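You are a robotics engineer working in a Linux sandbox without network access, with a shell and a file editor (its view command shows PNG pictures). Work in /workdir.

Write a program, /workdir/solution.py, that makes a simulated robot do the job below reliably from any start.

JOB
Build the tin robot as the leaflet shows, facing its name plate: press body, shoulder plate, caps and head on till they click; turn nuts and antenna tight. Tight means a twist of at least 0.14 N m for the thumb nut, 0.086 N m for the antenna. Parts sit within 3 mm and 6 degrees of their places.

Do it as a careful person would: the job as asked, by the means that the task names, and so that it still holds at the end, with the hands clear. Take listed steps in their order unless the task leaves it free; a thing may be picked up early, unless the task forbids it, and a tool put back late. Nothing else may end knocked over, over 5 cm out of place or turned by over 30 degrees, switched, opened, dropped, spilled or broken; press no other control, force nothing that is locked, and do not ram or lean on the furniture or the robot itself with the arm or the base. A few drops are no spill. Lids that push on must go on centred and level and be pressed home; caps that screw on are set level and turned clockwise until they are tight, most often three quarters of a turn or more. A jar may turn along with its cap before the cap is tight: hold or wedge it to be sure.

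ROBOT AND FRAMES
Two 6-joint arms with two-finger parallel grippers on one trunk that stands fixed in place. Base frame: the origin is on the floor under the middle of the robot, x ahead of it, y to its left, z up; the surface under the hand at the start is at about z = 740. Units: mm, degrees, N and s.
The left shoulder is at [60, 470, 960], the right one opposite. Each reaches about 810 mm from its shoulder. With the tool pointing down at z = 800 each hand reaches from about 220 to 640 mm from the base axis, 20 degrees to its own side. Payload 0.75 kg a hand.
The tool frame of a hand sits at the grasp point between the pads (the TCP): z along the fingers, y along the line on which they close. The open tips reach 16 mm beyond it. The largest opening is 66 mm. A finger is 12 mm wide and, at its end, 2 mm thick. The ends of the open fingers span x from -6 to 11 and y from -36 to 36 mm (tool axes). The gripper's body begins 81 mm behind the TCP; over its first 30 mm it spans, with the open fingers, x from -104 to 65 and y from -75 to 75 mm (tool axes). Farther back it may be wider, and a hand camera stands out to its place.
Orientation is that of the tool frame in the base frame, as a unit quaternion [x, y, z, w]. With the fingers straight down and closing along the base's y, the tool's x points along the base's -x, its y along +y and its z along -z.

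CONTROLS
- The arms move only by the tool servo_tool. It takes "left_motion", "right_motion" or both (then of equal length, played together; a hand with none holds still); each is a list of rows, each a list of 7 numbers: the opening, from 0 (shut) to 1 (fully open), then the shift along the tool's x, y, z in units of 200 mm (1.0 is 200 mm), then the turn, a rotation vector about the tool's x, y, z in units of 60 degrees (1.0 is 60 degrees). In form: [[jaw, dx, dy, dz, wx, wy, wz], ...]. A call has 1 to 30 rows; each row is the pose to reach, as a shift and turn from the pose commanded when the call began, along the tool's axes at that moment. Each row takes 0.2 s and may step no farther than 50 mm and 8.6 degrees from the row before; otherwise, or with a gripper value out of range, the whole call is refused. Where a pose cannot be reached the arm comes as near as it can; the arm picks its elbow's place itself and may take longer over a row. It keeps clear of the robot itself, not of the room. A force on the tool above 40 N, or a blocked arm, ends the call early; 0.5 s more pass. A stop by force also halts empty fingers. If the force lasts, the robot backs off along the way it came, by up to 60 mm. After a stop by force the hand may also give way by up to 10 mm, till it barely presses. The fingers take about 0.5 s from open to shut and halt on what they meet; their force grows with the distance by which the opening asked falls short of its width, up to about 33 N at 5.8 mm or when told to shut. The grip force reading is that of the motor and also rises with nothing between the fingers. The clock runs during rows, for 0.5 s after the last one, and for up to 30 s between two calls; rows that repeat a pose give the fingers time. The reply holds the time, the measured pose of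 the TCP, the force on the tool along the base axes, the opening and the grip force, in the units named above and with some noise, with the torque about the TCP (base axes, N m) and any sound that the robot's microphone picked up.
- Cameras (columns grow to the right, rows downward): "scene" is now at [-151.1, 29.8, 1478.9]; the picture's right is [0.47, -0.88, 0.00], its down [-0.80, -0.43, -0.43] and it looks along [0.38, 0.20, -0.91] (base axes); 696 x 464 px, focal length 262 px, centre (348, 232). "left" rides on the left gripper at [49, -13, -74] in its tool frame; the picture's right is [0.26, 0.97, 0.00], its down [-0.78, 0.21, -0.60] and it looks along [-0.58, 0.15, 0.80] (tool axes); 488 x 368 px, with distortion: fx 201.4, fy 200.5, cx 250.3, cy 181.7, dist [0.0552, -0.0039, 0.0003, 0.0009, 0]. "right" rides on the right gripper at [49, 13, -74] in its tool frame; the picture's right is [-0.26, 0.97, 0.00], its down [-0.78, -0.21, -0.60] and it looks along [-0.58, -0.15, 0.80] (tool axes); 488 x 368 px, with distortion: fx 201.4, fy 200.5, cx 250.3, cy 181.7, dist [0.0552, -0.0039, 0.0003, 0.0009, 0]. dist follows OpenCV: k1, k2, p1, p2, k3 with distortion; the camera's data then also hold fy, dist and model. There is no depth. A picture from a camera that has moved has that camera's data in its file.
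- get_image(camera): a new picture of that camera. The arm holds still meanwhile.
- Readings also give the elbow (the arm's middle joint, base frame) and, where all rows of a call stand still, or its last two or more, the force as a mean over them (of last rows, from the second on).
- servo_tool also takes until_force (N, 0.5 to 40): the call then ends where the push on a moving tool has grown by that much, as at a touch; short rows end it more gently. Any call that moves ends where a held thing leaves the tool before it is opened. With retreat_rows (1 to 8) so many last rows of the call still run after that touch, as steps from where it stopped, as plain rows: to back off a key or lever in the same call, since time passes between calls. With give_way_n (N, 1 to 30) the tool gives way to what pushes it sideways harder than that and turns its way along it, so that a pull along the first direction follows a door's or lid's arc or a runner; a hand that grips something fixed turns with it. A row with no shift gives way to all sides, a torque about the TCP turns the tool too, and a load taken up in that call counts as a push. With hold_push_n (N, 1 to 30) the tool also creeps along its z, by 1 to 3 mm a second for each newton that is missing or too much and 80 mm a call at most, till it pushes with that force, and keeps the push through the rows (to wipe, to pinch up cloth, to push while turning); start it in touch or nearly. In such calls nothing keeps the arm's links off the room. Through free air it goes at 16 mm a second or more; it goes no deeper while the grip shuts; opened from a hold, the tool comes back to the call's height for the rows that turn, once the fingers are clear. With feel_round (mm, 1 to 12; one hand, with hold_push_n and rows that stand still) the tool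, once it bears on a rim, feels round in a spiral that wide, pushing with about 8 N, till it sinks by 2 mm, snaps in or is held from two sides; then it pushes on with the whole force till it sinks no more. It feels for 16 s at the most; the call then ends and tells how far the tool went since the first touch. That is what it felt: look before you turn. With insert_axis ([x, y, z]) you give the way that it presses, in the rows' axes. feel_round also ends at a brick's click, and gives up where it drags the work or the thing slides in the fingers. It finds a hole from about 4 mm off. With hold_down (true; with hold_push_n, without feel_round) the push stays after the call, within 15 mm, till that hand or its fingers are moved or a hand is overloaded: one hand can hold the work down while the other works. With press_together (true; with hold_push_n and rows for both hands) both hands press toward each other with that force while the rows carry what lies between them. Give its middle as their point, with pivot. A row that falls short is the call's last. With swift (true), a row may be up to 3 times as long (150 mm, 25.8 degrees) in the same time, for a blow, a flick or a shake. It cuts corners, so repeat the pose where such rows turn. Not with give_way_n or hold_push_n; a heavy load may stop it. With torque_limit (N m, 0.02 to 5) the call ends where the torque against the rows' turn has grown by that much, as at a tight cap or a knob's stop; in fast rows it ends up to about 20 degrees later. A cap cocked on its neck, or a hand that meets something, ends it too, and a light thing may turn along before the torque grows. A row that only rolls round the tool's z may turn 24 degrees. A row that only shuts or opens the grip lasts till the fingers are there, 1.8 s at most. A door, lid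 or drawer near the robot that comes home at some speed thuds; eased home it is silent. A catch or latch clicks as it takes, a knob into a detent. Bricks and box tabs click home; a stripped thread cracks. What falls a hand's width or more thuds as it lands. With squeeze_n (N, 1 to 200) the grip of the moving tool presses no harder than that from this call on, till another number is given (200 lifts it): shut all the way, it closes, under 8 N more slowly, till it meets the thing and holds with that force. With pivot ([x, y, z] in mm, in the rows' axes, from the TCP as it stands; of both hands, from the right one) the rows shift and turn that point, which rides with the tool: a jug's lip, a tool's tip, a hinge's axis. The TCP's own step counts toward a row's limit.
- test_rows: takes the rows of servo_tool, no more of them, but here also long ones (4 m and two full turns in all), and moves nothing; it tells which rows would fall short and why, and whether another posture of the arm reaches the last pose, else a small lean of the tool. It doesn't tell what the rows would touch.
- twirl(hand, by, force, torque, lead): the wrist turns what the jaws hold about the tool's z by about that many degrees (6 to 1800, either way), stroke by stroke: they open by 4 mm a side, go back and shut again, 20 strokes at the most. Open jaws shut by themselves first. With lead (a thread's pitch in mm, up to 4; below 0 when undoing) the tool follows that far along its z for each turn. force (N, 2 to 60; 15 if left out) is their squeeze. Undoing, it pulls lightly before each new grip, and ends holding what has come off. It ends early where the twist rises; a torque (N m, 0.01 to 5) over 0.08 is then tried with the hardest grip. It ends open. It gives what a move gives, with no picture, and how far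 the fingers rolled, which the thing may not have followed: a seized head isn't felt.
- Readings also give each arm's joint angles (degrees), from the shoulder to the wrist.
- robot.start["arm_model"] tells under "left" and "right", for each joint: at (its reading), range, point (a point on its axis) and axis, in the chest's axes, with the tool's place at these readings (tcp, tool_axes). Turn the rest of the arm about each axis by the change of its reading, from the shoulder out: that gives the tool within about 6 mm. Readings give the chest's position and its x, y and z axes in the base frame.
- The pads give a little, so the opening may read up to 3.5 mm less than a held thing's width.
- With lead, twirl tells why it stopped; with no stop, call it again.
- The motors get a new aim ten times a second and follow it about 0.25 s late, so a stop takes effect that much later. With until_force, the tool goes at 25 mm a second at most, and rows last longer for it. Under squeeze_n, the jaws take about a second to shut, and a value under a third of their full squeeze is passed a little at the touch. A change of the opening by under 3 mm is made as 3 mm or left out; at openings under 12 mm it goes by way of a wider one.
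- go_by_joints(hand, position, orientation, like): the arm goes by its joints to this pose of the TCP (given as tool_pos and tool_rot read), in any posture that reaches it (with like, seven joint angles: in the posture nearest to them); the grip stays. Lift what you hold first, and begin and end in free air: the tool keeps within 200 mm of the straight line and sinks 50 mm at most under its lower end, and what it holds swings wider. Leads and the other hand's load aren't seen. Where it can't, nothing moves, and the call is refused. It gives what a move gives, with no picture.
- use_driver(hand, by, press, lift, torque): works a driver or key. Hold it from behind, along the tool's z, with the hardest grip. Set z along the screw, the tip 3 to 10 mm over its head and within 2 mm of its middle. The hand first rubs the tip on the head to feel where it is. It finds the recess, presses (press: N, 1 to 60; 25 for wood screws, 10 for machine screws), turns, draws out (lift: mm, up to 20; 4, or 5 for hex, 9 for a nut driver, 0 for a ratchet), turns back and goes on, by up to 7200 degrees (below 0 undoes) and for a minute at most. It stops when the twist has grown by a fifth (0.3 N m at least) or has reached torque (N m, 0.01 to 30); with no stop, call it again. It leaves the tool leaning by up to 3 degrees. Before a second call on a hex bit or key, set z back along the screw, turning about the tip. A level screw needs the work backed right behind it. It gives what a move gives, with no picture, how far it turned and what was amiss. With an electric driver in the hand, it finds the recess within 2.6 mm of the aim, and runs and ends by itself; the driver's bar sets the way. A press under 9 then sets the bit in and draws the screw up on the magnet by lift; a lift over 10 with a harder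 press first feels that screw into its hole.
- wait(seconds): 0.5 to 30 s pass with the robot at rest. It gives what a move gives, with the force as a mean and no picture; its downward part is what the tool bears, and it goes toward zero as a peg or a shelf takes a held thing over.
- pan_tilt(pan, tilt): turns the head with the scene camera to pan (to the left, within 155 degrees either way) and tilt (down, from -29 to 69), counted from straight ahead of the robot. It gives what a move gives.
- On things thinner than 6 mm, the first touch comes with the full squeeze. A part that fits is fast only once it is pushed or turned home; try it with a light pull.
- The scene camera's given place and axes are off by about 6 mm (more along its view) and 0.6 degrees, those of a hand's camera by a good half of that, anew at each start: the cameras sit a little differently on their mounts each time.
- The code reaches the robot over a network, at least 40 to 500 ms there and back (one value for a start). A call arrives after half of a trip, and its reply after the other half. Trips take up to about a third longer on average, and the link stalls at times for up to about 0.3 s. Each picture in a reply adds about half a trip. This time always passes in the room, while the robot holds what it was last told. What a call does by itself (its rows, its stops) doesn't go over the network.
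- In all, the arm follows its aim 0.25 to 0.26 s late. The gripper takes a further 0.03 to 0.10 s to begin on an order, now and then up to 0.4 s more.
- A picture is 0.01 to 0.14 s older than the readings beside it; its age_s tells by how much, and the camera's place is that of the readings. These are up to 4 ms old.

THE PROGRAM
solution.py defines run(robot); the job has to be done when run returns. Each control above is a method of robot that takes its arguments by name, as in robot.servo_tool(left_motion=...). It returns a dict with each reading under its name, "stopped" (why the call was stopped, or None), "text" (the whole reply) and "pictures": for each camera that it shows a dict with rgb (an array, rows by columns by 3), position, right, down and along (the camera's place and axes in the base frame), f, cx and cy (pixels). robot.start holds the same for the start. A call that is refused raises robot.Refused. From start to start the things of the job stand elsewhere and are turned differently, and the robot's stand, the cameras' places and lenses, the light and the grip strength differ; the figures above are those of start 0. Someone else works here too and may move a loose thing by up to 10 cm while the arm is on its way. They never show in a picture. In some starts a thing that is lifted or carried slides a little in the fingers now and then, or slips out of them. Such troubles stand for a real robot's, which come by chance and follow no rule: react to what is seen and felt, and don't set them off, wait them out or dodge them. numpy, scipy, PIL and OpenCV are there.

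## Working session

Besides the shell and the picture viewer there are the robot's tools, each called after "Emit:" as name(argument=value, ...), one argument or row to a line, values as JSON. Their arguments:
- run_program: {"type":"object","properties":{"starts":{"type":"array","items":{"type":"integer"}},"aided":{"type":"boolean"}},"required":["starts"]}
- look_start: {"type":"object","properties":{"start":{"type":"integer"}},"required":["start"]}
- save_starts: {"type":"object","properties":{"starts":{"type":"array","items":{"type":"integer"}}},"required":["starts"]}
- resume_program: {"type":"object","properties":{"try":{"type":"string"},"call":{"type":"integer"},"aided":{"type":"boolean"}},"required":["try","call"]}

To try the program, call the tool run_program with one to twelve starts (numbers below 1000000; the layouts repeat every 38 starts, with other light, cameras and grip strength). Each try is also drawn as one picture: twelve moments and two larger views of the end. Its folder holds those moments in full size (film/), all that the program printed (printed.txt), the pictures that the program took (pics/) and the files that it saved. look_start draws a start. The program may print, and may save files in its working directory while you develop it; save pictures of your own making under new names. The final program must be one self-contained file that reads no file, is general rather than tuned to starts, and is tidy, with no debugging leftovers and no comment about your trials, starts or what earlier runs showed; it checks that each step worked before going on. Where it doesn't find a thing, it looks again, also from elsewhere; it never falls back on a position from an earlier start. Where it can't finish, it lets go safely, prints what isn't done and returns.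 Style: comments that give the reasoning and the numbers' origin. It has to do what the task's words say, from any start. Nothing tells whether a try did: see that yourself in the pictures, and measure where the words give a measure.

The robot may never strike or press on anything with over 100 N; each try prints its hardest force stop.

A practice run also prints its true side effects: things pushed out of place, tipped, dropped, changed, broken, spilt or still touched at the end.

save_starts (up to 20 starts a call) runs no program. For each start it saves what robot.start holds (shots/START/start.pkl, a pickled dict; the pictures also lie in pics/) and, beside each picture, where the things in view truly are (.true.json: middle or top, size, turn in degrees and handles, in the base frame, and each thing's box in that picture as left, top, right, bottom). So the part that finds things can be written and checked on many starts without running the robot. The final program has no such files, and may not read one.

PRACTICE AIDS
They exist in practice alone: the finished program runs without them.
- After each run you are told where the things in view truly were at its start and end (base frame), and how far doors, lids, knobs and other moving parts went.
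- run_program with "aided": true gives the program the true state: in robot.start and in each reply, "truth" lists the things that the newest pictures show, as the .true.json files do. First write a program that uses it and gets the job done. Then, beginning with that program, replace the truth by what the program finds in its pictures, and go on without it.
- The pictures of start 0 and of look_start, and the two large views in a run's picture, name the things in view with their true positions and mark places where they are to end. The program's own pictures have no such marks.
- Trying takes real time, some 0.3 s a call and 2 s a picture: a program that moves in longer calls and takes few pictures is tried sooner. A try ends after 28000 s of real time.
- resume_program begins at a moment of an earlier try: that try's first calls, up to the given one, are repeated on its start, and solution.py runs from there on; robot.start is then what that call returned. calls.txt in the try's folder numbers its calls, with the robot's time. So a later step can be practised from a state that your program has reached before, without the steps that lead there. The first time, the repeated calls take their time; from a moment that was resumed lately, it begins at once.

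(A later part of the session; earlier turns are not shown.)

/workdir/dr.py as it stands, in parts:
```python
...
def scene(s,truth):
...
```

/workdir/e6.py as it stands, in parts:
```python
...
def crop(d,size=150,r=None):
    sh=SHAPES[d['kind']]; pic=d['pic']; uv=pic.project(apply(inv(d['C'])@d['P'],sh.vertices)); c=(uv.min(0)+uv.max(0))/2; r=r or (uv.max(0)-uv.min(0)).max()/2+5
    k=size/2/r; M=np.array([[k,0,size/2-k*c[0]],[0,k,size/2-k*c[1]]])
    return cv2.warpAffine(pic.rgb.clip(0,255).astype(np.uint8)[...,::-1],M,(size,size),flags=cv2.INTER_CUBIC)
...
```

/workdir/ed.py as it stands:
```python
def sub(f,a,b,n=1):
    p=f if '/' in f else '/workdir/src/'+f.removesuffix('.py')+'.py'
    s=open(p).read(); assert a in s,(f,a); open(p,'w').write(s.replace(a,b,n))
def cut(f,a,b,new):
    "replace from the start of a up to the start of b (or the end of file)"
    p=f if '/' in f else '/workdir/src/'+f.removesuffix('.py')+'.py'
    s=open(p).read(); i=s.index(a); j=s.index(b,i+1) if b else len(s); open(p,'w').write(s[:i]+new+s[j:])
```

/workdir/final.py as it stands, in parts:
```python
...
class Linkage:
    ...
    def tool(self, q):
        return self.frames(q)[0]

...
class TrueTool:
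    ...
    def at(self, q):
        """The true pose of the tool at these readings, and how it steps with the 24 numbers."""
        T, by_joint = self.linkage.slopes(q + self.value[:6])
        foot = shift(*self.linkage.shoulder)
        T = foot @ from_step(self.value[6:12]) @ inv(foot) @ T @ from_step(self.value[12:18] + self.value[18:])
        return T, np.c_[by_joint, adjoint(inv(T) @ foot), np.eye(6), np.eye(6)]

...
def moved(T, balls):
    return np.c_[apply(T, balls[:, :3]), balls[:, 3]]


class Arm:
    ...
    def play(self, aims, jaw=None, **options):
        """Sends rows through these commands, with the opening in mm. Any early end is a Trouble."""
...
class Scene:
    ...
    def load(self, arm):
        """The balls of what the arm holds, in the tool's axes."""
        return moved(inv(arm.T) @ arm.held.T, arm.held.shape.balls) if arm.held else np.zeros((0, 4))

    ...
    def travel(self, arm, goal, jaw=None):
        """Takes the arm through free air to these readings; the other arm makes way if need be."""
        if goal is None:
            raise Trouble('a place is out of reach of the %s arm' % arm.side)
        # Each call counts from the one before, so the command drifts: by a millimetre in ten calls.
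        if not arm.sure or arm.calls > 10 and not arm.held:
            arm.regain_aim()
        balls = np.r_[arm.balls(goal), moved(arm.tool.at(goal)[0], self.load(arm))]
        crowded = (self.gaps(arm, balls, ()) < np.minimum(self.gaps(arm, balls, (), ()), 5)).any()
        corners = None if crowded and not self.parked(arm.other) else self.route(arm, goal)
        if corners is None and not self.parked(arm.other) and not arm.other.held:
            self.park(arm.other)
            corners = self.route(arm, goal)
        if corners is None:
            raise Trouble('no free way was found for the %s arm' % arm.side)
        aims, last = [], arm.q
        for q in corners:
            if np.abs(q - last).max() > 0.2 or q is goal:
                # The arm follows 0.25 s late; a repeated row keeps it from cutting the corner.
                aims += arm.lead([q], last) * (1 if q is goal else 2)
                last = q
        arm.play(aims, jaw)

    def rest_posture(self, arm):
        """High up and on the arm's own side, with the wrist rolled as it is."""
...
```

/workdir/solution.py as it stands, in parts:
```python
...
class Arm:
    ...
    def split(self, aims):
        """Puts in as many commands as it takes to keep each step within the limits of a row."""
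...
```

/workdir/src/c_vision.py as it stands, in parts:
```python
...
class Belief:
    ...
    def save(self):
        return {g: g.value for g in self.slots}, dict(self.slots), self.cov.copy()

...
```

View /workdir/m1.png

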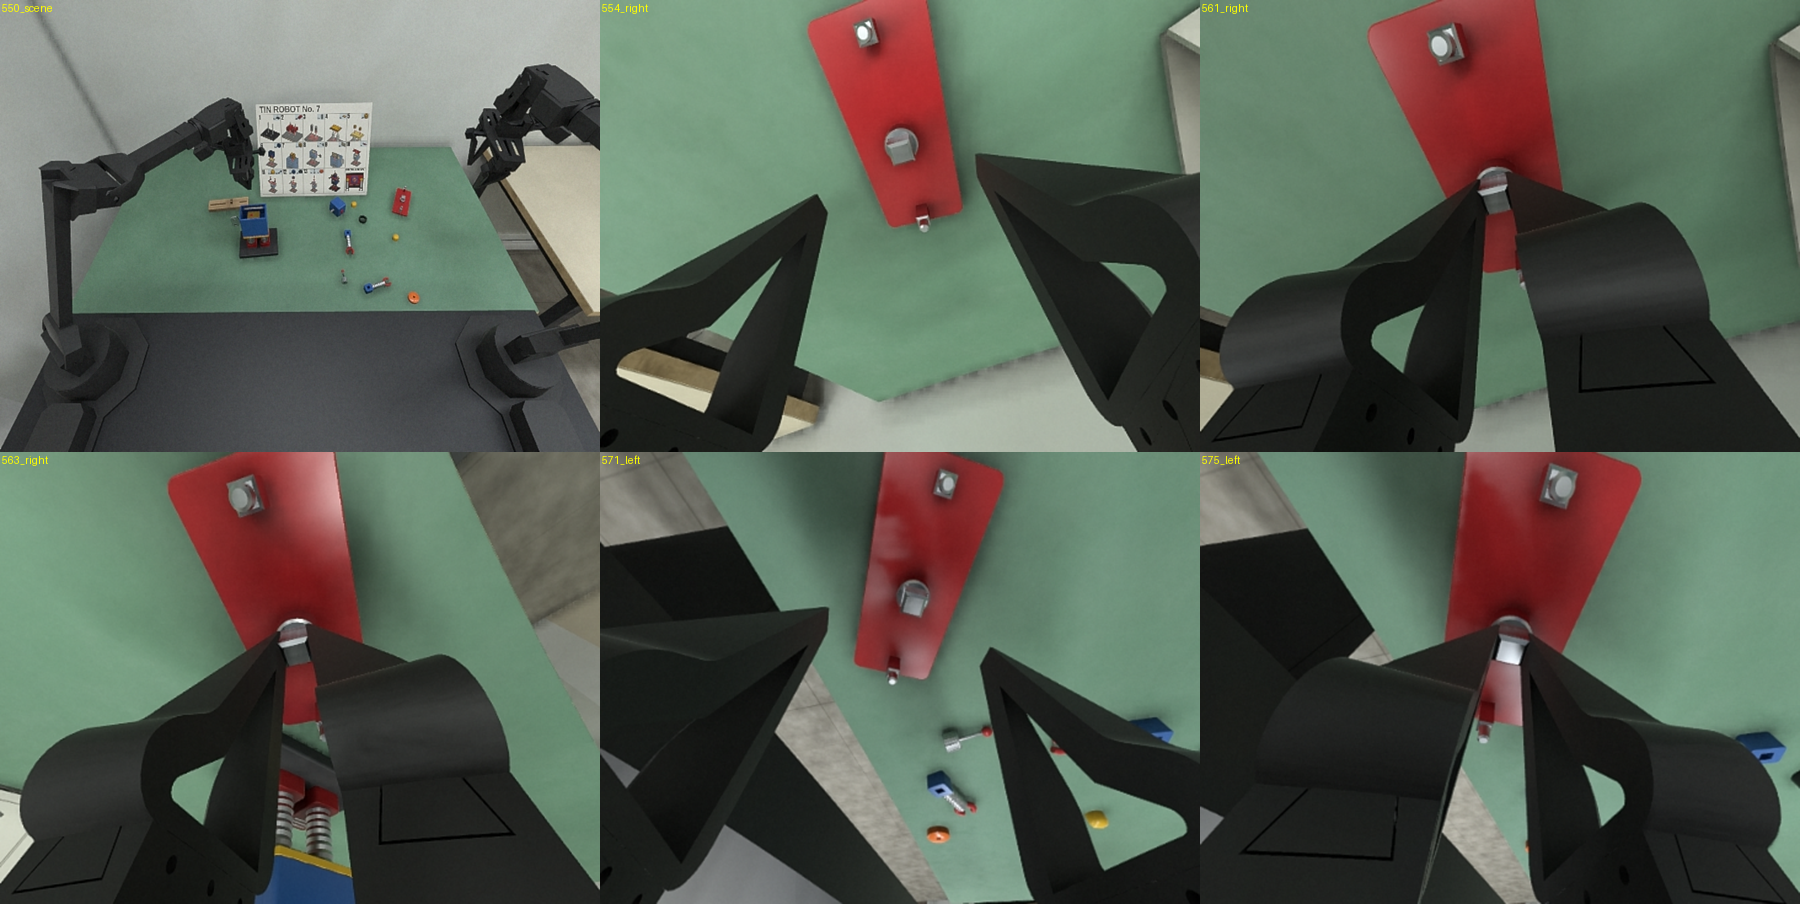

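```bash
cd /workdir && cat > p2c.py <<'EOF'
import sys,glob,os
d=sys.argv[1]
pics=sorted((os.path.basename(p)[:-4] for p in glob.glob(f'runs/{d}/pics/*.png') if not os.path.basename(p).startswith('000_')),key=lambda p:int(p.split('_')[0]))
calls=[l.split() for l in open(f'runs/{d}/calls.txt') if 'get_image' in l]
print(len(pics),len(calls))
for p,c in zip(pics,calls):
    if p.split('_')[0] in sys.argv[2:]: print(p,c[:2])
EOF
python p2c.py 082_start224 513 517 520 528 537 543 547 550 563 575 577 582 595 970 973 990 1053
cat > probe.py <<'EOF'
def run(robot):
    for k in range(9):
        r = robot.get_image(camera='right')
        print(k, [(t['name'], t['centre'], t['yaw'], t['tilt']) for t in r.get('truth', []) if 'key' in t['name'] or 'motor' in t['name'] or 'body' in t['name']])
        robot.wait(seconds=8)
EOF
cp probe.py solution.py
```

```text
327 327
513_right ['468', '831.6']
517_right ['472', '835.7']
520_scene ['474', '842.0']
528_left ['482', '853.7']
537_right ['491', '871.5']
543_right ['497', '882.4']
547_right ['501', '885.6']
550_scene ['503', '891.2']
563_right ['516', '911.1']
575_left ['528', '932.9']
577_left ['530', '937.4']
582_right ['534', '944.8']
595_right ['547', '956.7']
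970_left ['915', '1582.0']
973_left ['918', '1587.8']
990_left ['934', '1621.0']
1053_left ['996', '1746.9']
```

Emit:
resume_program(
  try="082_start224",
  call=501,
  aided=true,
)

```text
start 224: the program ran to its end; ended at 965 s after 18 calls; force stops 0; side effects: none; picture: runs/083_start224/film.png
truly, at the start (base frame, mm): robot stand middle [512.0, 15.0, 790.0], turned 106.0 degrees; robot foot middle [294.0, -22.0, 748.0], turned -124.0 degrees; robot leg middle [395.0, 56.0, 763.0], turned 69.0 degrees; robot foot middle [423.0, 431.0, 748.0], turned 78.0 degrees; robot leg middle [586.0, 148.0, 763.0], turned 146.0 degrees; hip plate middle [322.0, 186.0, 745.0], turned 15.0 degrees; spring motor middle [369.0, 362.0, 757.0], turned -103.0 degrees; chest panel middle [605.0, 318.0, 761.0], turned -85.0 degrees; winding key middle [611.0, 244.0, 763.0], turned -85.0 degrees; robot arm middle [439.0, -165.0, 748.0], turned -90.0 degrees; robot arm middle [292.0, -237.0, 748.0], turned 19.0 degrees; neck ring middle [536.0, -229.0, 745.0], turned 143.0 degrees; crown disc middle [255.0, -339.0, 745.0], turned 60.0 degrees; thumb nut middle [372.0, 263.0, 747.0], turned -170.0 degrees; thumb nut middle [325.0, 261.0, 747.0], turned -122.0 degrees; robot body middle [468.0, 188.0, 768.0], turned -77.0 degrees
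truly, at the end (base frame, mm): robot stand middle [441.0, 146.0, 790.0], turned 95.0 degrees; robot foot middle [445.0, 169.0, 764.0], turned 95.0 degrees; robot leg middle [437.0, 124.0, 795.0], turned -17.0 degrees; robot foot middle [448.0, 125.0, 764.0], turned 95.0 degrees; robot leg middle [433.0, 168.0, 795.0], turned 82.0 degrees; hip plate middle [435.0, 146.0, 823.0], turned -85.0 degrees; spring motor middle [431.0, 145.0, 869.0], turned 95.0 degrees; chest panel middle [456.0, 148.0, 870.0], turned 95.0 degrees; winding key middle [427.0, 181.0, 869.0], turned 98.0 degrees; robot arm middle [439.0, -165.0, 748.0], turned -90.0 degrees; robot arm middle [292.0, -237.0, 748.0], turned 19.0 degrees; neck ring middle [536.0, -229.0, 745.0], turned 143.0 degrees; crown disc middle [255.0, -339.0, 745.0], turned 60.0 degrees; thumb nut middle [433.0, 168.0, 836.0], turned 177.0 degrees; thumb nut middle [437.0, 124.0, 836.0], turned -147.0 degrees; robot body middle [435.0, 146.0, 859.0], turned 95.0 degrees
0 [('spring motor', [431.0, 145.0, 869.0], 95.0, 0), ('winding key', [427.0, 181.0, 869.0], 98.0, 3), ('robot body', [435.0, 146.0, 859.0], 95.0, 0)]
1 [('spring motor', [431.0, 145.0, 869.0], 95.0, 0), ('winding key', [427.0, 181.0, 869.0], 98.0, 3), ('robot body', [435.0, 146.0, 859.0], 95.0, 0)]
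2 [('spring motor', [431.0, 145.0, 869.0], 95.0, 0), ('winding key', [427.0, 181.0, 869.0], 98.0, 3), ('robot body', [435.0, 146.0, 859.0], 95.0, 0)]
3 [('spring motor', [431.0, 145.0, 869.0], 95.0, 0), ('winding key', [427.0, 181.0, 869.0], 98.0, 3), ('robot body', [435.0, 146.0, 859.0], 95.0, 0)]
4 [('spring motor', [431.0, 145.0, 869.0], 95.0, 0), ('winding key', [427.0, 181.0, 869.0], 98.0, 3), ('robot body', [435.0, 146.0, 859.0], 95.0, 0)]
5 [('spring motor', [431.0, 145.0, 869.0], 95.0, 0), ('winding key', [427.0, 181.0, 869.0], 98.0, 3), ('robot body', [435.0, 146.0, 859.0], 95.0, 0)]
6 [('spring motor', [431.0, 145.0, 869.0], 95.0, 0), ('winding key', [427.0, 181.0, 869.0], 98.0, 3), ('robot body', [435.0, 146.0, 859.0], 95.0, 0)]
7 [('spring motor', [431.0, 145.0, 869.0], 95.0, 0), ('winding key', [427.0, 181.0, 869.0], 98.0, 3), ('robot body', [435.0, 146.0, 859.0], 95.0, 0)]
8 [('spring motor', [431.0, 145.0, 869.0], 95.0, 0), ('winding key', [427.0, 181.0, 869.0], 98.0, 3), ('robot body', [435.0, 146.0, 859.0], 95.0, 0)]
```

```bash
cd /workdir && sed -n 500,536p runs/082_start224/calls.txt | tr '\n' ';' && cat > probe.py <<'EOF'
def run(robot):
    print(robot.start['left_tool_pos'], robot.start['right_tool_pos'])
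    for cam in ('scene', 'left', 'right'):
        r = robot.get_image(camera=cam)
        print(cam, [(t['name'], t['centre'], t['yaw'], t['tilt']) for t in r.get('truth', []) if 'key' in t['name'] or 'motor' in t['name'] or 'body' in t['name']])
EOF
cp probe.py solution.py
```

```text
500 885.4 s get_image;501 885.6 s get_image;502 891.1 s servo_tool;503 891.2 s get_image;504 892.4 s go_by_joints;505 894.4 s servo_tool;506 897.1 s servo_tool;507 897.2 s get_image;508 899.6 s servo_tool;509 900.6 s servo_tool;510 901.6 s servo_tool;511 903.3 s servo_tool;512 904.3 s servo_tool;513 905.7 s servo_tool;514 905.8 s get_image;515 911.0 s servo_tool;516 911.1 s get_image;517 913.5 s servo_tool;518 914.5 s servo_tool;519 915.9 s servo_tool;520 916.8 s go_by_joints;521 920.3 s servo_tool;522 925.2 s servo_tool;523 927.6 s servo_tool;524 927.8 s get_image;525 930.3 s servo_tool;526 931.3 s servo_tool;527 932.8 s servo_tool;528 932.9 s get_image;529 937.2 s servo_tool;530 937.4 s get_image;531 939.6 s servo_tool;532 944.5 s servo_tool;533 944.6 s get_image;534 944.8 s get_image;535 947.5 s servo_tool;536 948.7 s servo_tool;
```

Emit:
resume_program(
  try="082_start224",
  call=528,
  aided=true,
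)

```text
start 224: the program ran to its end; ended at 934 s after 3 calls; force stops 0; side effects: tin yoke is still touched; picture: runs/084_start224/film.png
truly, at the start (base frame, mm): robot stand middle [512.0, 15.0, 790.0], turned 106.0 degrees; robot foot middle [294.0, -22.0, 748.0], turned -124.0 degrees; robot leg middle [395.0, 56.0, 763.0], turned 69.0 degrees; robot foot middle [423.0, 431.0, 748.0], turned 78.0 degrees; robot leg middle [586.0, 148.0, 763.0], turned 146.0 degrees; hip plate middle [322.0, 186.0, 745.0], turned 15.0 degrees; spring motor middle [369.0, 362.0, 757.0], turned -103.0 degrees; chest panel middle [605.0, 318.0, 761.0], turned -85.0 degrees; winding key middle [611.0, 244.0, 763.0], turned -85.0 degrees; robot arm middle [439.0, -165.0, 748.0], turned -90.0 degrees; robot arm middle [292.0, -237.0, 748.0], turned 19.0 degrees; neck ring middle [536.0, -229.0, 745.0], turned 143.0 degrees; crown disc middle [255.0, -339.0, 745.0], turned 60.0 degrees; thumb nut middle [372.0, 263.0, 747.0], turned -170.0 degrees; thumb nut middle [325.0, 261.0, 747.0], turned -122.0 degrees; robot body middle [468.0, 188.0, 768.0], turned -77.0 degrees
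truly, at the end (base frame, mm): robot stand middle [441.0, 146.0, 790.0], turned 95.0 degrees; robot foot middle [445.0, 168.0, 764.0], turned 95.0 degrees; robot foot middle [448.0, 125.0, 764.0], turned 95.0 degrees; robot leg middle [433.0, 168.0, 795.0], turned 82.0 degrees; robot arm middle [439.0, -165.0, 748.0], turned -90.0 degrees; robot arm middle [292.0, -237.0, 748.0], turned 19.0 degrees; neck ring middle [536.0, -229.0, 745.0], turned 143.0 degrees; crown disc middle [255.0, -339.0, 745.0], turned 60.0 degrees; robot body middle [435.0, 146.0, 859.0], turned 95.0 degrees; shoulder plate middle [305.0, 11.0, 790.0], turned 61.0 degrees; shoulder cap middle [603.0, -204.0, 747.0], turned 108.0 degrees; shoulder cap middle [459.0, -332.0, 747.0], turned -80.0 degrees; robot head middle [572.0, -130.0, 761.0], turned -141.0 degrees; antenna middle [322.0, -134.0, 747.0], turned 2.0 degrees; slotted parts holder middle [607.0, 278.0, 753.0], turned -83.0 degrees; robot leaflet middle [745.0, -50.0, 873.0], turned -89.0 degrees
[303.0, 9.7, 814.2] [376.5, -417.2, 1080.4]
scene [('winding key', [427.0, 197.0, 863.0], 88.0, 26), ('robot body', [435.0, 146.0, 859.0], 95.0, 0)]
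left [('winding key', [427.0, 197.0, 863.0], 88.0, 26), ('robot body', [435.0, 146.0, 859.0], 95.0, 0)]
right [('robot body', [435.0, 146.0, 859.0], 95.0, 0)]
```

Emit:
resume_program(
  try="082_start224",
  call=505,
  aided=true,
)

```text
start 224: the program ran to its end; ended at 895 s after 3 calls; force stops 0; side effects: none; picture: runs/085_start224/film.png
truly, at the start (base frame, mm): robot stand middle [512.0, 15.0, 790.0], turned 106.0 degrees; robot foot middle [294.0, -22.0, 748.0], turned -124.0 degrees; robot leg middle [395.0, 56.0, 763.0], turned 69.0 degrees; robot foot middle [423.0, 431.0, 748.0], turned 78.0 degrees; robot leg middle [586.0, 148.0, 763.0], turned 146.0 degrees; hip plate middle [322.0, 186.0, 745.0], turned 15.0 degrees; spring motor middle [369.0, 362.0, 757.0], turned -103.0 degrees; chest panel middle [605.0, 318.0, 761.0], turned -85.0 degrees; winding key middle [611.0, 244.0, 763.0], turned -85.0 degrees; robot arm middle [439.0, -165.0, 748.0], turned -90.0 degrees; robot arm middle [292.0, -237.0, 748.0], turned 19.0 degrees; neck ring middle [536.0, -229.0, 745.0], turned 143.0 degrees; crown disc middle [255.0, -339.0, 745.0], turned 60.0 degrees; thumb nut middle [372.0, 263.0, 747.0], turned -170.0 degrees; thumb nut middle [325.0, 261.0, 747.0], turned -122.0 degrees; robot body middle [468.0, 188.0, 768.0], turned -77.0 degrees
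truly, at the end (base frame, mm): robot stand middle [441.0, 146.0, 790.0], turned 95.0 degrees; robot foot middle [445.0, 169.0, 764.0], turned 95.0 degrees; robot leg middle [437.0, 124.0, 795.0], turned -17.0 degrees; robot foot middle [448.0, 125.0, 764.0], turned 95.0 degrees; robot leg middle [433.0, 168.0, 795.0], turned 82.0 degrees; hip plate middle [435.0, 146.0, 823.0], turned -85.0 degrees; spring motor middle [431.0, 145.0, 869.0], turned 95.0 degrees; winding key middle [427.0, 181.0, 869.0], turned 98.0 degrees; robot arm middle [439.0, -165.0, 748.0], turned -90.0 degrees; robot arm middle [292.0, -237.0, 748.0], turned 19.0 degrees; neck ring middle [536.0, -229.0, 745.0], turned 143.0 degrees; crown disc middle [255.0, -339.0, 745.0], turned 60.0 degrees; robot body middle [435.0, 146.0, 859.0], turned 95.0 degrees; shoulder plate middle [611.0, -390.0, 758.0], turned -22.0 degrees; shoulder cap middle [603.0, -204.0, 747.0], turned 108.0 degrees; shoulder cap middle [459.0, -332.0, 747.0], turned -80.0 degrees
[375.3, 416.0, 1082.1] [373.7, -415.2, 1080.2]
scene [('spring motor', [431.0, 145.0, 869.0], 95.0, 0), ('winding key', [427.0, 181.0, 869.0], 98.0, 3), ('robot body', [435.0, 146.0, 859.0], 95.0, 0)]
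left [('spring motor', [431.0, 145.0, 869.0], 95.0, 0), ('winding key', [427.0, 181.0, 869.0], 98.0, 3), ('robot body', [435.0, 146.0, 859.0], 95.0, 0)]
right [('spring motor', [431.0, 145.0, 869.0], 95.0, 0), ('winding key', [427.0, 181.0, 869.0], 98.0, 3), ('robot body', [435.0, 146.0, 859.0], 95.0, 0)]
```

```bash
cd /workdir && python - <<'EOF'
from PIL import Image
im=Image.open('runs/082_start224/pics/550_scene.png').convert('RGB').crop((230,130,370,280)).resize((840,900),Image.LANCZOS)
im2=Image.open('runs/082_start224/pics/520_scene.png').convert('RGB').crop((230,130,370,280)).resize((840,900),Image.LANCZOS)
W=Image.new('RGB',(1680,900)); W.paste(im2,(0,0)); W.paste(im,(840,0)); W.save('m2.png')
EOF
```

```text
(no output)
```

View /workdir/m2.png

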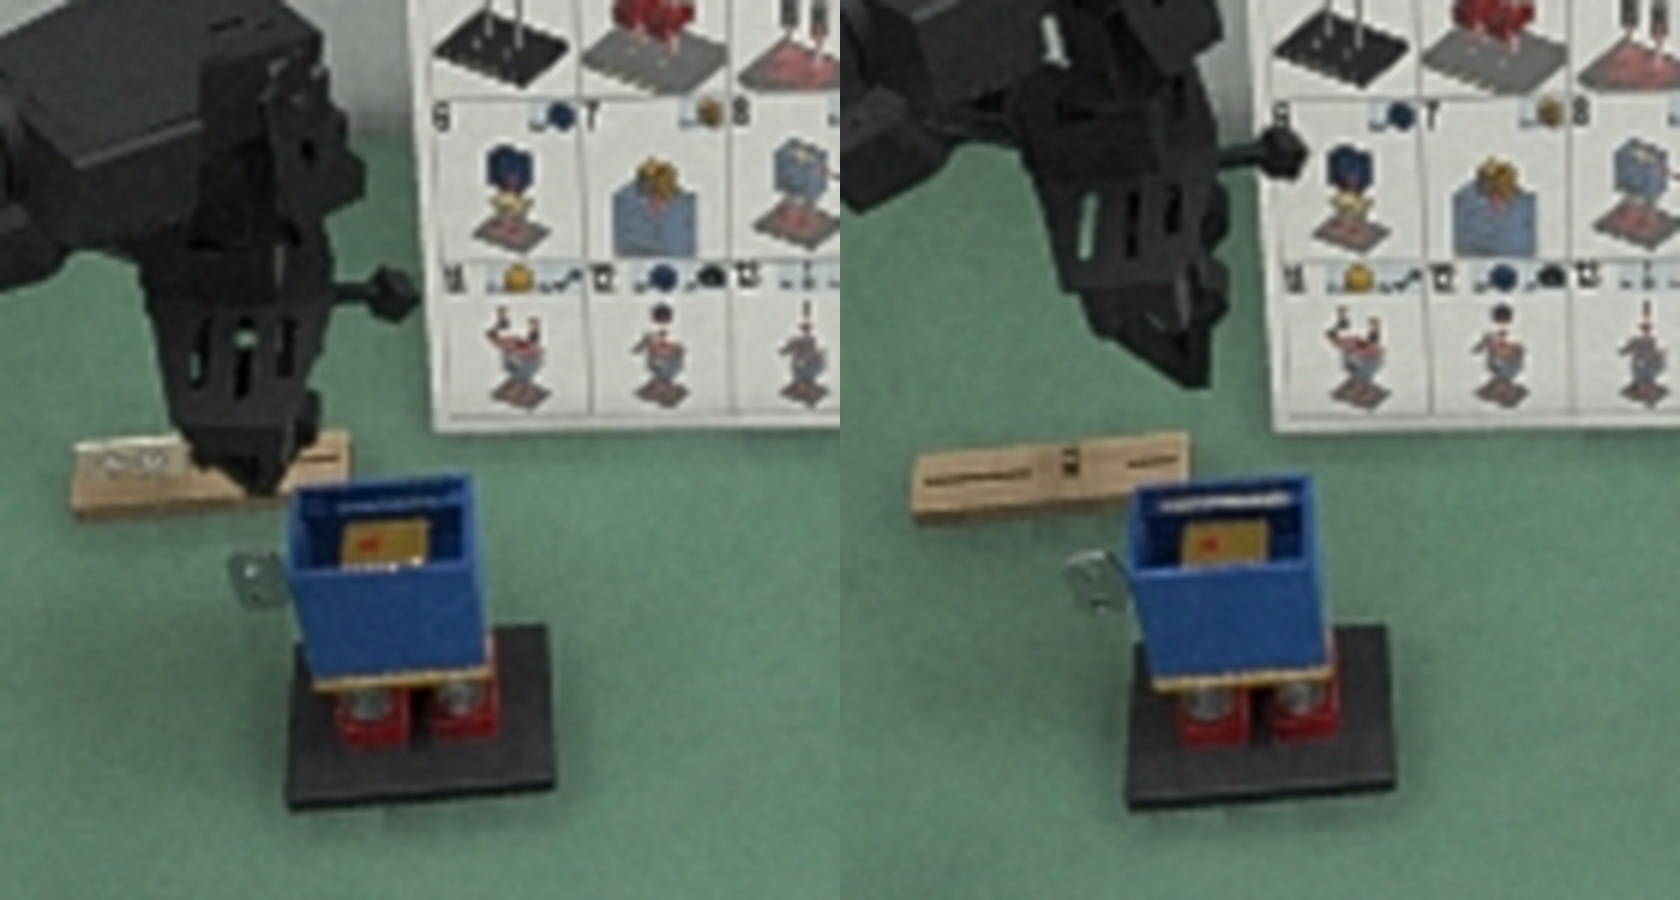

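Emit:
resume_program(
  try="082_start224",
  call=521,
  aided=true,
)

```text
start 224: the program ran to its end; ended at 921 s after 3 calls; force stops 0; side effects: none; picture: runs/086_start224/film.png
truly, at the start (base frame, mm): robot stand middle [512.0, 15.0, 790.0], turned 106.0 degrees; robot foot middle [294.0, -22.0, 748.0], turned -124.0 degrees; robot leg middle [395.0, 56.0, 763.0], turned 69.0 degrees; robot foot middle [423.0, 431.0, 748.0], turned 78.0 degrees; robot leg middle [586.0, 148.0, 763.0], turned 146.0 degrees; hip plate middle [322.0, 186.0, 745.0], turned 15.0 degrees; spring motor middle [369.0, 362.0, 757.0], turned -103.0 degrees; chest panel middle [605.0, 318.0, 761.0], turned -85.0 degrees; winding key middle [611.0, 244.0, 763.0], turned -85.0 degrees; robot arm middle [439.0, -165.0, 748.0], turned -90.0 degrees; robot arm middle [292.0, -237.0, 748.0], turned 19.0 degrees; neck ring middle [536.0, -229.0, 745.0], turned 143.0 degrees; crown disc middle [255.0, -339.0, 745.0], turned 60.0 degrees; thumb nut middle [372.0, 263.0, 747.0], turned -170.0 degrees; thumb nut middle [325.0, 261.0, 747.0], turned -122.0 degrees; robot body middle [468.0, 188.0, 768.0], turned -77.0 degrees
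truly, at the end (base frame, mm): robot stand middle [441.0, 146.0, 790.0], turned 95.0 degrees; robot foot middle [445.0, 169.0, 764.0], turned 95.0 degrees; robot leg middle [437.0, 124.0, 795.0], turned -17.0 degrees; robot foot middle [448.0, 125.0, 764.0], turned 95.0 degrees; robot leg middle [433.0, 168.0, 795.0], turned 82.0 degrees; hip plate middle [435.0, 146.0, 823.0], turned -85.0 degrees; spring motor middle [431.0, 145.0, 869.0], turned 95.0 degrees; winding key middle [427.0, 181.0, 869.0], turned 98.0 degrees; robot arm middle [439.0, -165.0, 748.0], turned -90.0 degrees; robot arm middle [292.0, -237.0, 748.0], turned 19.0 degrees; neck ring middle [536.0, -229.0, 745.0], turned 143.0 degrees; crown disc middle [255.0, -339.0, 745.0], turned 60.0 degrees; robot body middle [435.0, 146.0, 859.0], turned 95.0 degrees; shoulder plate middle [305.0, 12.0, 758.0], turned 61.0 degrees; shoulder cap middle [603.0, -204.0, 747.0], turned 108.0 degrees; shoulder cap middle [459.0, -332.0, 747.0], turned -80.0 degrees
[373.0, 417.4, 1080.6] [378.0, -416.4, 1081.0]
scene [('spring motor', [431.0, 145.0, 869.0], 95.0, 0), ('winding key', [427.0, 181.0, 869.0], 98.0, 3), ('robot body', [435.0, 146.0, 859.0], 95.0, 0)]
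left [('spring motor', [431.0, 145.0, 869.0], 95.0, 0), ('winding key', [427.0, 181.0, 869.0], 98.0, 3), ('robot body', [435.0, 146.0, 859.0], 95.0, 0)]
right [('spring motor', [431.0, 145.0, 869.0], 95.0, 0), ('winding key', [427.0, 181.0, 869.0], 98.0, 3), ('robot body', [435.0, 146.0, 859.0], 95.0, 0)]
```

Emit:
resume_program(
  try="082_start224",
  call=522,
  aided=true,
)

```text
start 224: the program ran to its end; ended at 926 s after 3 calls; force stops 0; side effects: none; picture: runs/087_start224/film.png
truly, at the start (base frame, mm): robot stand middle [512.0, 15.0, 790.0], turned 106.0 degrees; robot foot middle [294.0, -22.0, 748.0], turned -124.0 degrees; robot leg middle [395.0, 56.0, 763.0], turned 69.0 degrees; robot foot middle [423.0, 431.0, 748.0], turned 78.0 degrees; robot leg middle [586.0, 148.0, 763.0], turned 146.0 degrees; hip plate middle [322.0, 186.0, 745.0], turned 15.0 degrees; spring motor middle [369.0, 362.0, 757.0], turned -103.0 degrees; chest panel middle [605.0, 318.0, 761.0], turned -85.0 degrees; winding key middle [611.0, 244.0, 763.0], turned -85.0 degrees; robot arm middle [439.0, -165.0, 748.0], turned -90.0 degrees; robot arm middle [292.0, -237.0, 748.0], turned 19.0 degrees; neck ring middle [536.0, -229.0, 745.0], turned 143.0 degrees; crown disc middle [255.0, -339.0, 745.0], turned 60.0 degrees; thumb nut middle [372.0, 263.0, 747.0], turned -170.0 degrees; thumb nut middle [325.0, 261.0, 747.0], turned -122.0 degrees; robot body middle [468.0, 188.0, 768.0], turned -77.0 degrees
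truly, at the end (base frame, mm): robot stand middle [441.0, 146.0, 790.0], turned 95.0 degrees; robot foot middle [445.0, 169.0, 764.0], turned 95.0 degrees; robot leg middle [437.0, 124.0, 795.0], turned -17.0 degrees; robot foot middle [448.0, 125.0, 764.0], turned 95.0 degrees; robot leg middle [433.0, 168.0, 795.0], turned 82.0 degrees; hip plate middle [435.0, 146.0, 823.0], turned -85.0 degrees; spring motor middle [431.0, 145.0, 869.0], turned 95.0 degrees; chest panel middle [456.0, 148.0, 870.0], turned 95.0 degrees; winding key middle [427.0, 181.0, 869.0], turned 98.0 degrees; robot arm middle [439.0, -165.0, 748.0], turned -90.0 degrees; robot arm middle [292.0, -237.0, 748.0], turned 19.0 degrees; neck ring middle [536.0, -229.0, 745.0], turned 143.0 degrees; crown disc middle [255.0, -339.0, 745.0], turned 60.0 degrees; robot body middle [435.0, 146.0, 859.0], turned 95.0 degrees; shoulder plate middle [305.0, 12.0, 758.0], turned 61.0 degrees; shoulder cap middle [603.0, -204.0, 747.0], turned 108.0 degrees
[391.0, 124.0, 927.5] [376.7, -416.9, 1080.5]
scene [('spring motor', [431.0, 145.0, 869.0], 95.0, 0), ('winding key', [427.0, 181.0, 869.0], 98.0, 3), ('robot body', [435.0, 146.0, 859.0], 95.0, 0)]
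left [('spring motor', [431.0, 145.0, 869.0], 95.0, 0), ('winding key', [427.0, 181.0, 869.0], 98.0, 3), ('robot body', [435.0, 146.0, 859.0], 95.0, 0)]
right [('spring motor', [431.0, 145.0, 869.0], 95.0, 0), ('winding key', [427.0, 181.0, 869.0], 98.0, 3), ('robot body', [435.0, 146.0, 859.0], 95.0, 0)]
```

Emit:
resume_program(
  try="082_start224",
  call=523,
  aided=true,
)

```text
start 224: the program ran to its end; ended at 928 s after 3 calls; force stops 0; side effects: none; picture: runs/088_start224/film.png
truly, at the start (base frame, mm): robot stand middle [512.0, 15.0, 790.0], turned 106.0 degrees; robot foot middle [294.0, -22.0, 748.0], turned -124.0 degrees; robot leg middle [395.0, 56.0, 763.0], turned 69.0 degrees; robot foot middle [423.0, 431.0, 748.0], turned 78.0 degrees; robot leg middle [586.0, 148.0, 763.0], turned 146.0 degrees; hip plate middle [322.0, 186.0, 745.0], turned 15.0 degrees; spring motor middle [369.0, 362.0, 757.0], turned -103.0 degrees; chest panel middle [605.0, 318.0, 761.0], turned -85.0 degrees; winding key middle [611.0, 244.0, 763.0], turned -85.0 degrees; robot arm middle [439.0, -165.0, 748.0], turned -90.0 degrees; robot arm middle [292.0, -237.0, 748.0], turned 19.0 degrees; neck ring middle [536.0, -229.0, 745.0], turned 143.0 degrees; crown disc middle [255.0, -339.0, 745.0], turned 60.0 degrees; thumb nut middle [372.0, 263.0, 747.0], turned -170.0 degrees; thumb nut middle [325.0, 261.0, 747.0], turned -122.0 degrees; robot body middle [468.0, 188.0, 768.0], turned -77.0 degrees
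truly, at the end (base frame, mm): robot stand middle [441.0, 146.0, 790.0], turned 95.0 degrees; robot foot middle [445.0, 168.0, 764.0], turned 95.0 degrees; robot leg middle [437.0, 124.0, 795.0], turned -17.0 degrees; robot foot middle [448.0, 125.0, 764.0], turned 95.0 degrees; robot leg middle [433.0, 168.0, 795.0], turned 82.0 degrees; hip plate middle [435.0, 146.0, 823.0], turned -85.0 degrees; robot arm middle [439.0, -165.0, 748.0], turned -90.0 degrees; robot arm middle [292.0, -237.0, 748.0], turned 19.0 degrees; neck ring middle [536.0, -229.0, 745.0], turned 143.0 degrees; crown disc middle [255.0, -339.0, 745.0], turned 60.0 degrees; robot body middle [435.0, 146.0, 859.0], turned 95.0 degrees; shoulder plate middle [305.0, 12.0, 758.0], turned 61.0 degrees; shoulder cap middle [603.0, -204.0, 747.0], turned 108.0 degrees; shoulder cap middle [459.0, -332.0, 747.0], turned -80.0 degrees; robot head middle [572.0, -130.0, 761.0], turned -141.0 degrees; antenna middle [322.0, -134.0, 747.0], turned 2.0 degrees
[301.0, 10.4, 828.2] [376.6, -417.0, 1080.5]
scene [('winding key', [427.0, 197.0, 863.0], 88.0, 26), ('robot body', [435.0, 146.0, 859.0], 95.0, 0)]
left [('winding key', [427.0, 197.0, 863.0], 88.0, 26), ('robot body', [435.0, 146.0, 859.0], 95.0, 0)]
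right [('robot body', [435.0, 146.0, 859.0], 95.0, 0)]
```

```bash
cd /workdir && ls runs/087_start224/pics runs/088_start224/pics && python - <<'EOF'
from PIL import Image
import glob
W=Image.new('RGB',(1800,680))
im=Image.open(sorted(glob.glob('runs/087_start224/pics/*scene.png'))[-1]).convert('RGB').crop((220,130,390,300)).resize((680,680),Image.LANCZOS); W.paste(im,(0,0))
im=Image.open(sorted(glob.glob('runs/087_start224/pics/*left.png'))[-1]).convert('RGB').resize((902,680),Image.LANCZOS); W.paste(im,(690,0))
W.save('m2.png')
EOF
```

```text
runs/087_start224/pics:
578_scene.json
578_scene.png
579_left.json
579_left.png
580_right.json
580_right.png

runs/088_start224/pics:
579_scene.json
579_scene.png
580_left.json
580_left.png
581_right.json
581_right.png
```

View /workdir/m2.png

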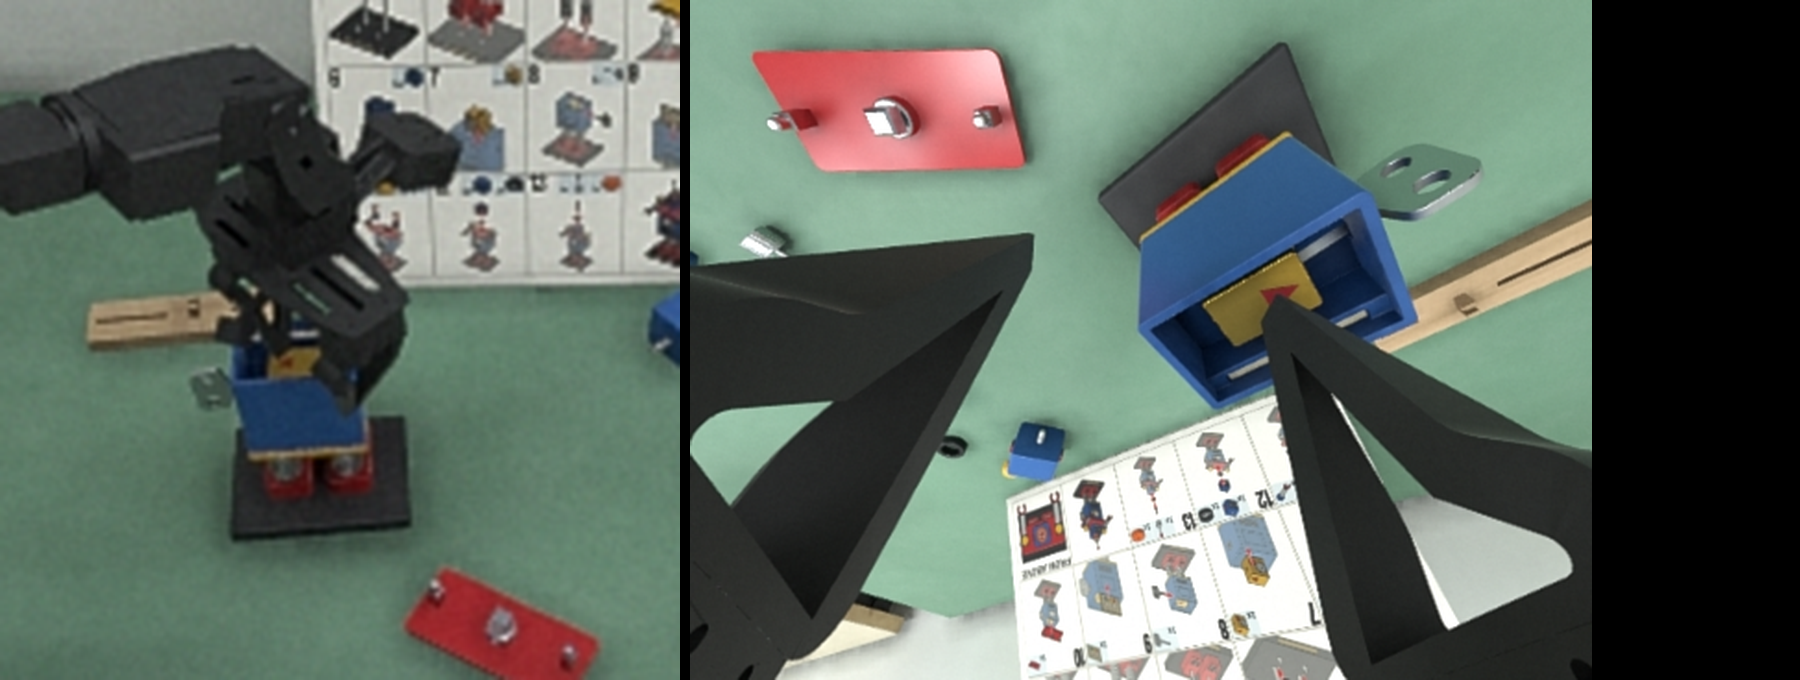

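```bash
cd /workdir && cp final.py solution.py && grep -n "self.travel(" src/*.py | cut -c1-170 && python - <<'EOF'
from ed import *
sub('f_scene','''        balls = np.r_[arm.balls(goal), moved(arm.tool.at(goal)[0], self.load(arm))]
''','''        # The fingers take their new opening as the arm sets out, so the way has to be free for that.
        arm.jaw = arm.jaw if jaw is None else jaw
        balls = np.r_[arm.balls(goal, max(arm.opening, arm.jaw)), moved(arm.tool.at(goal)[0], self.load(arm))]
''')
sub('f_scene','''        arm.play(aims, jaw)

    def rest_posture''','''        arm.play(aims)

    def rest_posture''')
EOF
grep -n "def travel" -A30 src/f_scene.py; ls runs/082_start227/pics | grep png | sort -n | awk -F_ '$1>480 && $1<700' | tr '\n' ' '
```

```text
src/f_scene.py:302:            self.travel(arm, goal)
src/f_scene.py:328:                self.travel(viewer, q, Arm.FULL)
src/g_find.py:355:                self.travel(arm, q, Arm.FULL)
src/h_handle.py:247:        self.travel(arm, arm.posture(self.tool_for(planned, grasp) @ shift(0, 0, -self.BACK), None, 0.5), Arm.FULL)
src/h_handle.py:364:        self.travel(arm, start)
src/h_handle.py:404:                self.travel(arm, q)
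src/h_handle.py:431:                self.travel(arm, way[0], 12)
src/h_handle.py:462:        self.travel(arm, arm.posture(raised(T, 30)), Arm.FULL)
src/i_build.py:146:                    self.travel(arm, self.viewpoint(arm, stand.centre, (0, 25, -25), (0, 12, 25)), Arm.FULL)
src/i_build.py:160:                    self.travel(arm, q, Arm.FULL)
src/i_build.py:316:        self.travel(arm, min((q for q in postures if q is not None), key=lambda q: abs(q[5])))
src/i_build.py:331:        self.travel(arm, self.stroke(step, H, arm.grasp.grip, step.spin, 0.5)[1])
src/i_build.py:489:            self.travel(arm, arm.posture(part.T @ grasp.H @ shift(0, 0, -self.BACK), None, 0.5), Arm.FULL)
src/j_job.py:102:                self.travel(arm, q, Arm.FULL)
src/j_job.py:171:                self.travel(arm, q, Arm.FULL)
266:    def travel(self, arm, goal, jaw=None):
267-        """Takes the arm through free air to these readings; the other arm makes way if need be."""
268-        if goal is None:
269-            raise Trouble('a place is out of reach of the %s arm' % arm.side)
270-        # Each call counts from the one before, so the command drifts: by a millimetre in ten calls.
271-        if not arm.sure or arm.calls > 10 and not arm.held:
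272-            arm.regain_aim()
273-        # The fingers take their new opening as the arm sets out, so the way has to be free for that.
274-        arm.jaw = arm.jaw if jaw is None else jaw
275-        balls = np.r_[arm.balls(goal, max(arm.opening, arm.jaw)), moved(arm.tool.at(goal)[0], self.load(arm))]
276-        crowded = (self.gaps(arm, balls, ()) < np.minimum(self.gaps(arm, balls, (), ()), 5)).any()
277-        corners = None if crowded and not self.parked(arm.other) else self.route(arm, goal)
278-        if corners is None and not self.parked(arm.other) and not arm.other.held:
279-            self.park(arm.other)
280-            corners = self.route(arm, goal)
281-        if corners is None:
282-            raise Trouble('no free way was found for the %s arm' % arm.side)
283-        aims, last = [], arm.q
284-        for q in corners:
285-            if np.abs(q - last).max() > 0.2 or q is goal:
286-                # The arm follows 0.25 s late; a repeated row keeps it from cutting the corner.
287-                aims += arm.lead([q], last) * (1 if q is goal else 2)
288-                last = q
289-        arm.play(aims)
290-
291-    def rest_posture(self, arm):
292-        """High up and on the arm's own side, with the wrist rolled as it is."""
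293-        inward = -np.sign(arm.linkage.shoulder[1])
294-        return np.array([arm.linkage.sign * inward * 10, -12, 100, 0, 85, arm.q[5]])
295-
296-    def parked(self, arm):
481_left.png 482_right.png 485_left.png 486_right.png 496_left.png 497_right.png 499_scene.png 502_left.png 506_left.png 508_left.png 511_left.png 512_right.png 518_left.png 519_right.png 522_left.png 523_right.png 526_scene.png 530_left.png 534_left.png 537_right.png 540_left.png 544_right.png 550_right.png 553_left.png 557_right.png 561_right.png 564_left.png 568_left.png 583_left.png 584_scene.png 587_scene.png 588_scene.png 590_scene.png 592_left.png 594_left.png 596_left.png 598_left.png 600_left.png 602_left.png 604_left.png 606_left.png 608_left.png 611_left.png 613_left.png 615_left.png 618_left.png 621_right.png 624_left.png 628_right.png 630_right.png 632_right.png 635_left.png 637_left.png 639_left.png 641_left.png 645_left.png 649_right.png 654_right.png 657_left.png 660_left.png 661_right.png 667_left.png 668_right.png 671_left.png 672_right.png 674_scene.png 677_left.png 681_left.png 685_right.png 687_left.png 690_left.png 691_right.png 695_left.png 696_right.png 699_left.png 
```

```bash
cd /workdir && ls && ls src && wc -l src/*.py && diff <(cat final.py) solution.py | head
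```

```text
__pycache__
dev.py
devsol.py
devsol2.py
dimfit.py
dims.pkl
dr.py
dry.py
e1.py
e10.py
e11.py
e12.py
e2.py
e3.py
e4.py
e5.py
e6.py
e7.py
e8.py
e9.py
ed.py
endview.py
ev.py
ev074.png
ev075.png
ev080.png
ev081.png
ev082.png
f.sh
fallback1.py
fallback2.py
fallback3.py
fin.py
final.py
hv.py
lay
lay2
lib0.py
m1.png
m2.png
make.py
mm.py
models.py
mont.py
ms.py
o.sh
o1.txt
o2.txt
old
out.txt
p1.txt
p2.txt
p2c.py
pert.py
pics
probe.py
raketest.py
rebuild.py
res_0.pkl
res_2.pkl
resume.py
rp.py
runs
shots
show.py
sm.sh
solution.py
src
src_bak1
src_bak10
src_bak11
src_bak12
src_bak13
src_bak14
src_bak2
src_bak3
src_bak4
src_bak5
src_bak6
src_bak7
src_bak8
src_bak9
start0
stocksol.py
t.py
t1.py
t10.py
t11.pkl
t11.py
t12.py
t13.py
t2.py
t3.py
t4.py
t5.py
t6.py
t7.py
t8.py
t9.py
tint_0.pkl
tint_1.pkl
tint_2.pkl
tint_3.pkl
topview.py
tr.py
v
v1.png
xp.py
a_geom.py
b_parts.py
c_vision.py
d_kin.py
e_arm.py
f_scene.py
g_find.py
h_handle.py
i_build.py
j_job.py
   232 src/a_geom.py
   148 src/b_parts.py
   364 src/c_vision.py
   111 src/d_kin.py
   252 src/e_arm.py
   332 src/f_scene.py
   487 src/g_find.py
   521 src/h_handle.py
   653 src/i_build.py
   209 src/j_job.py
  3309 total
```

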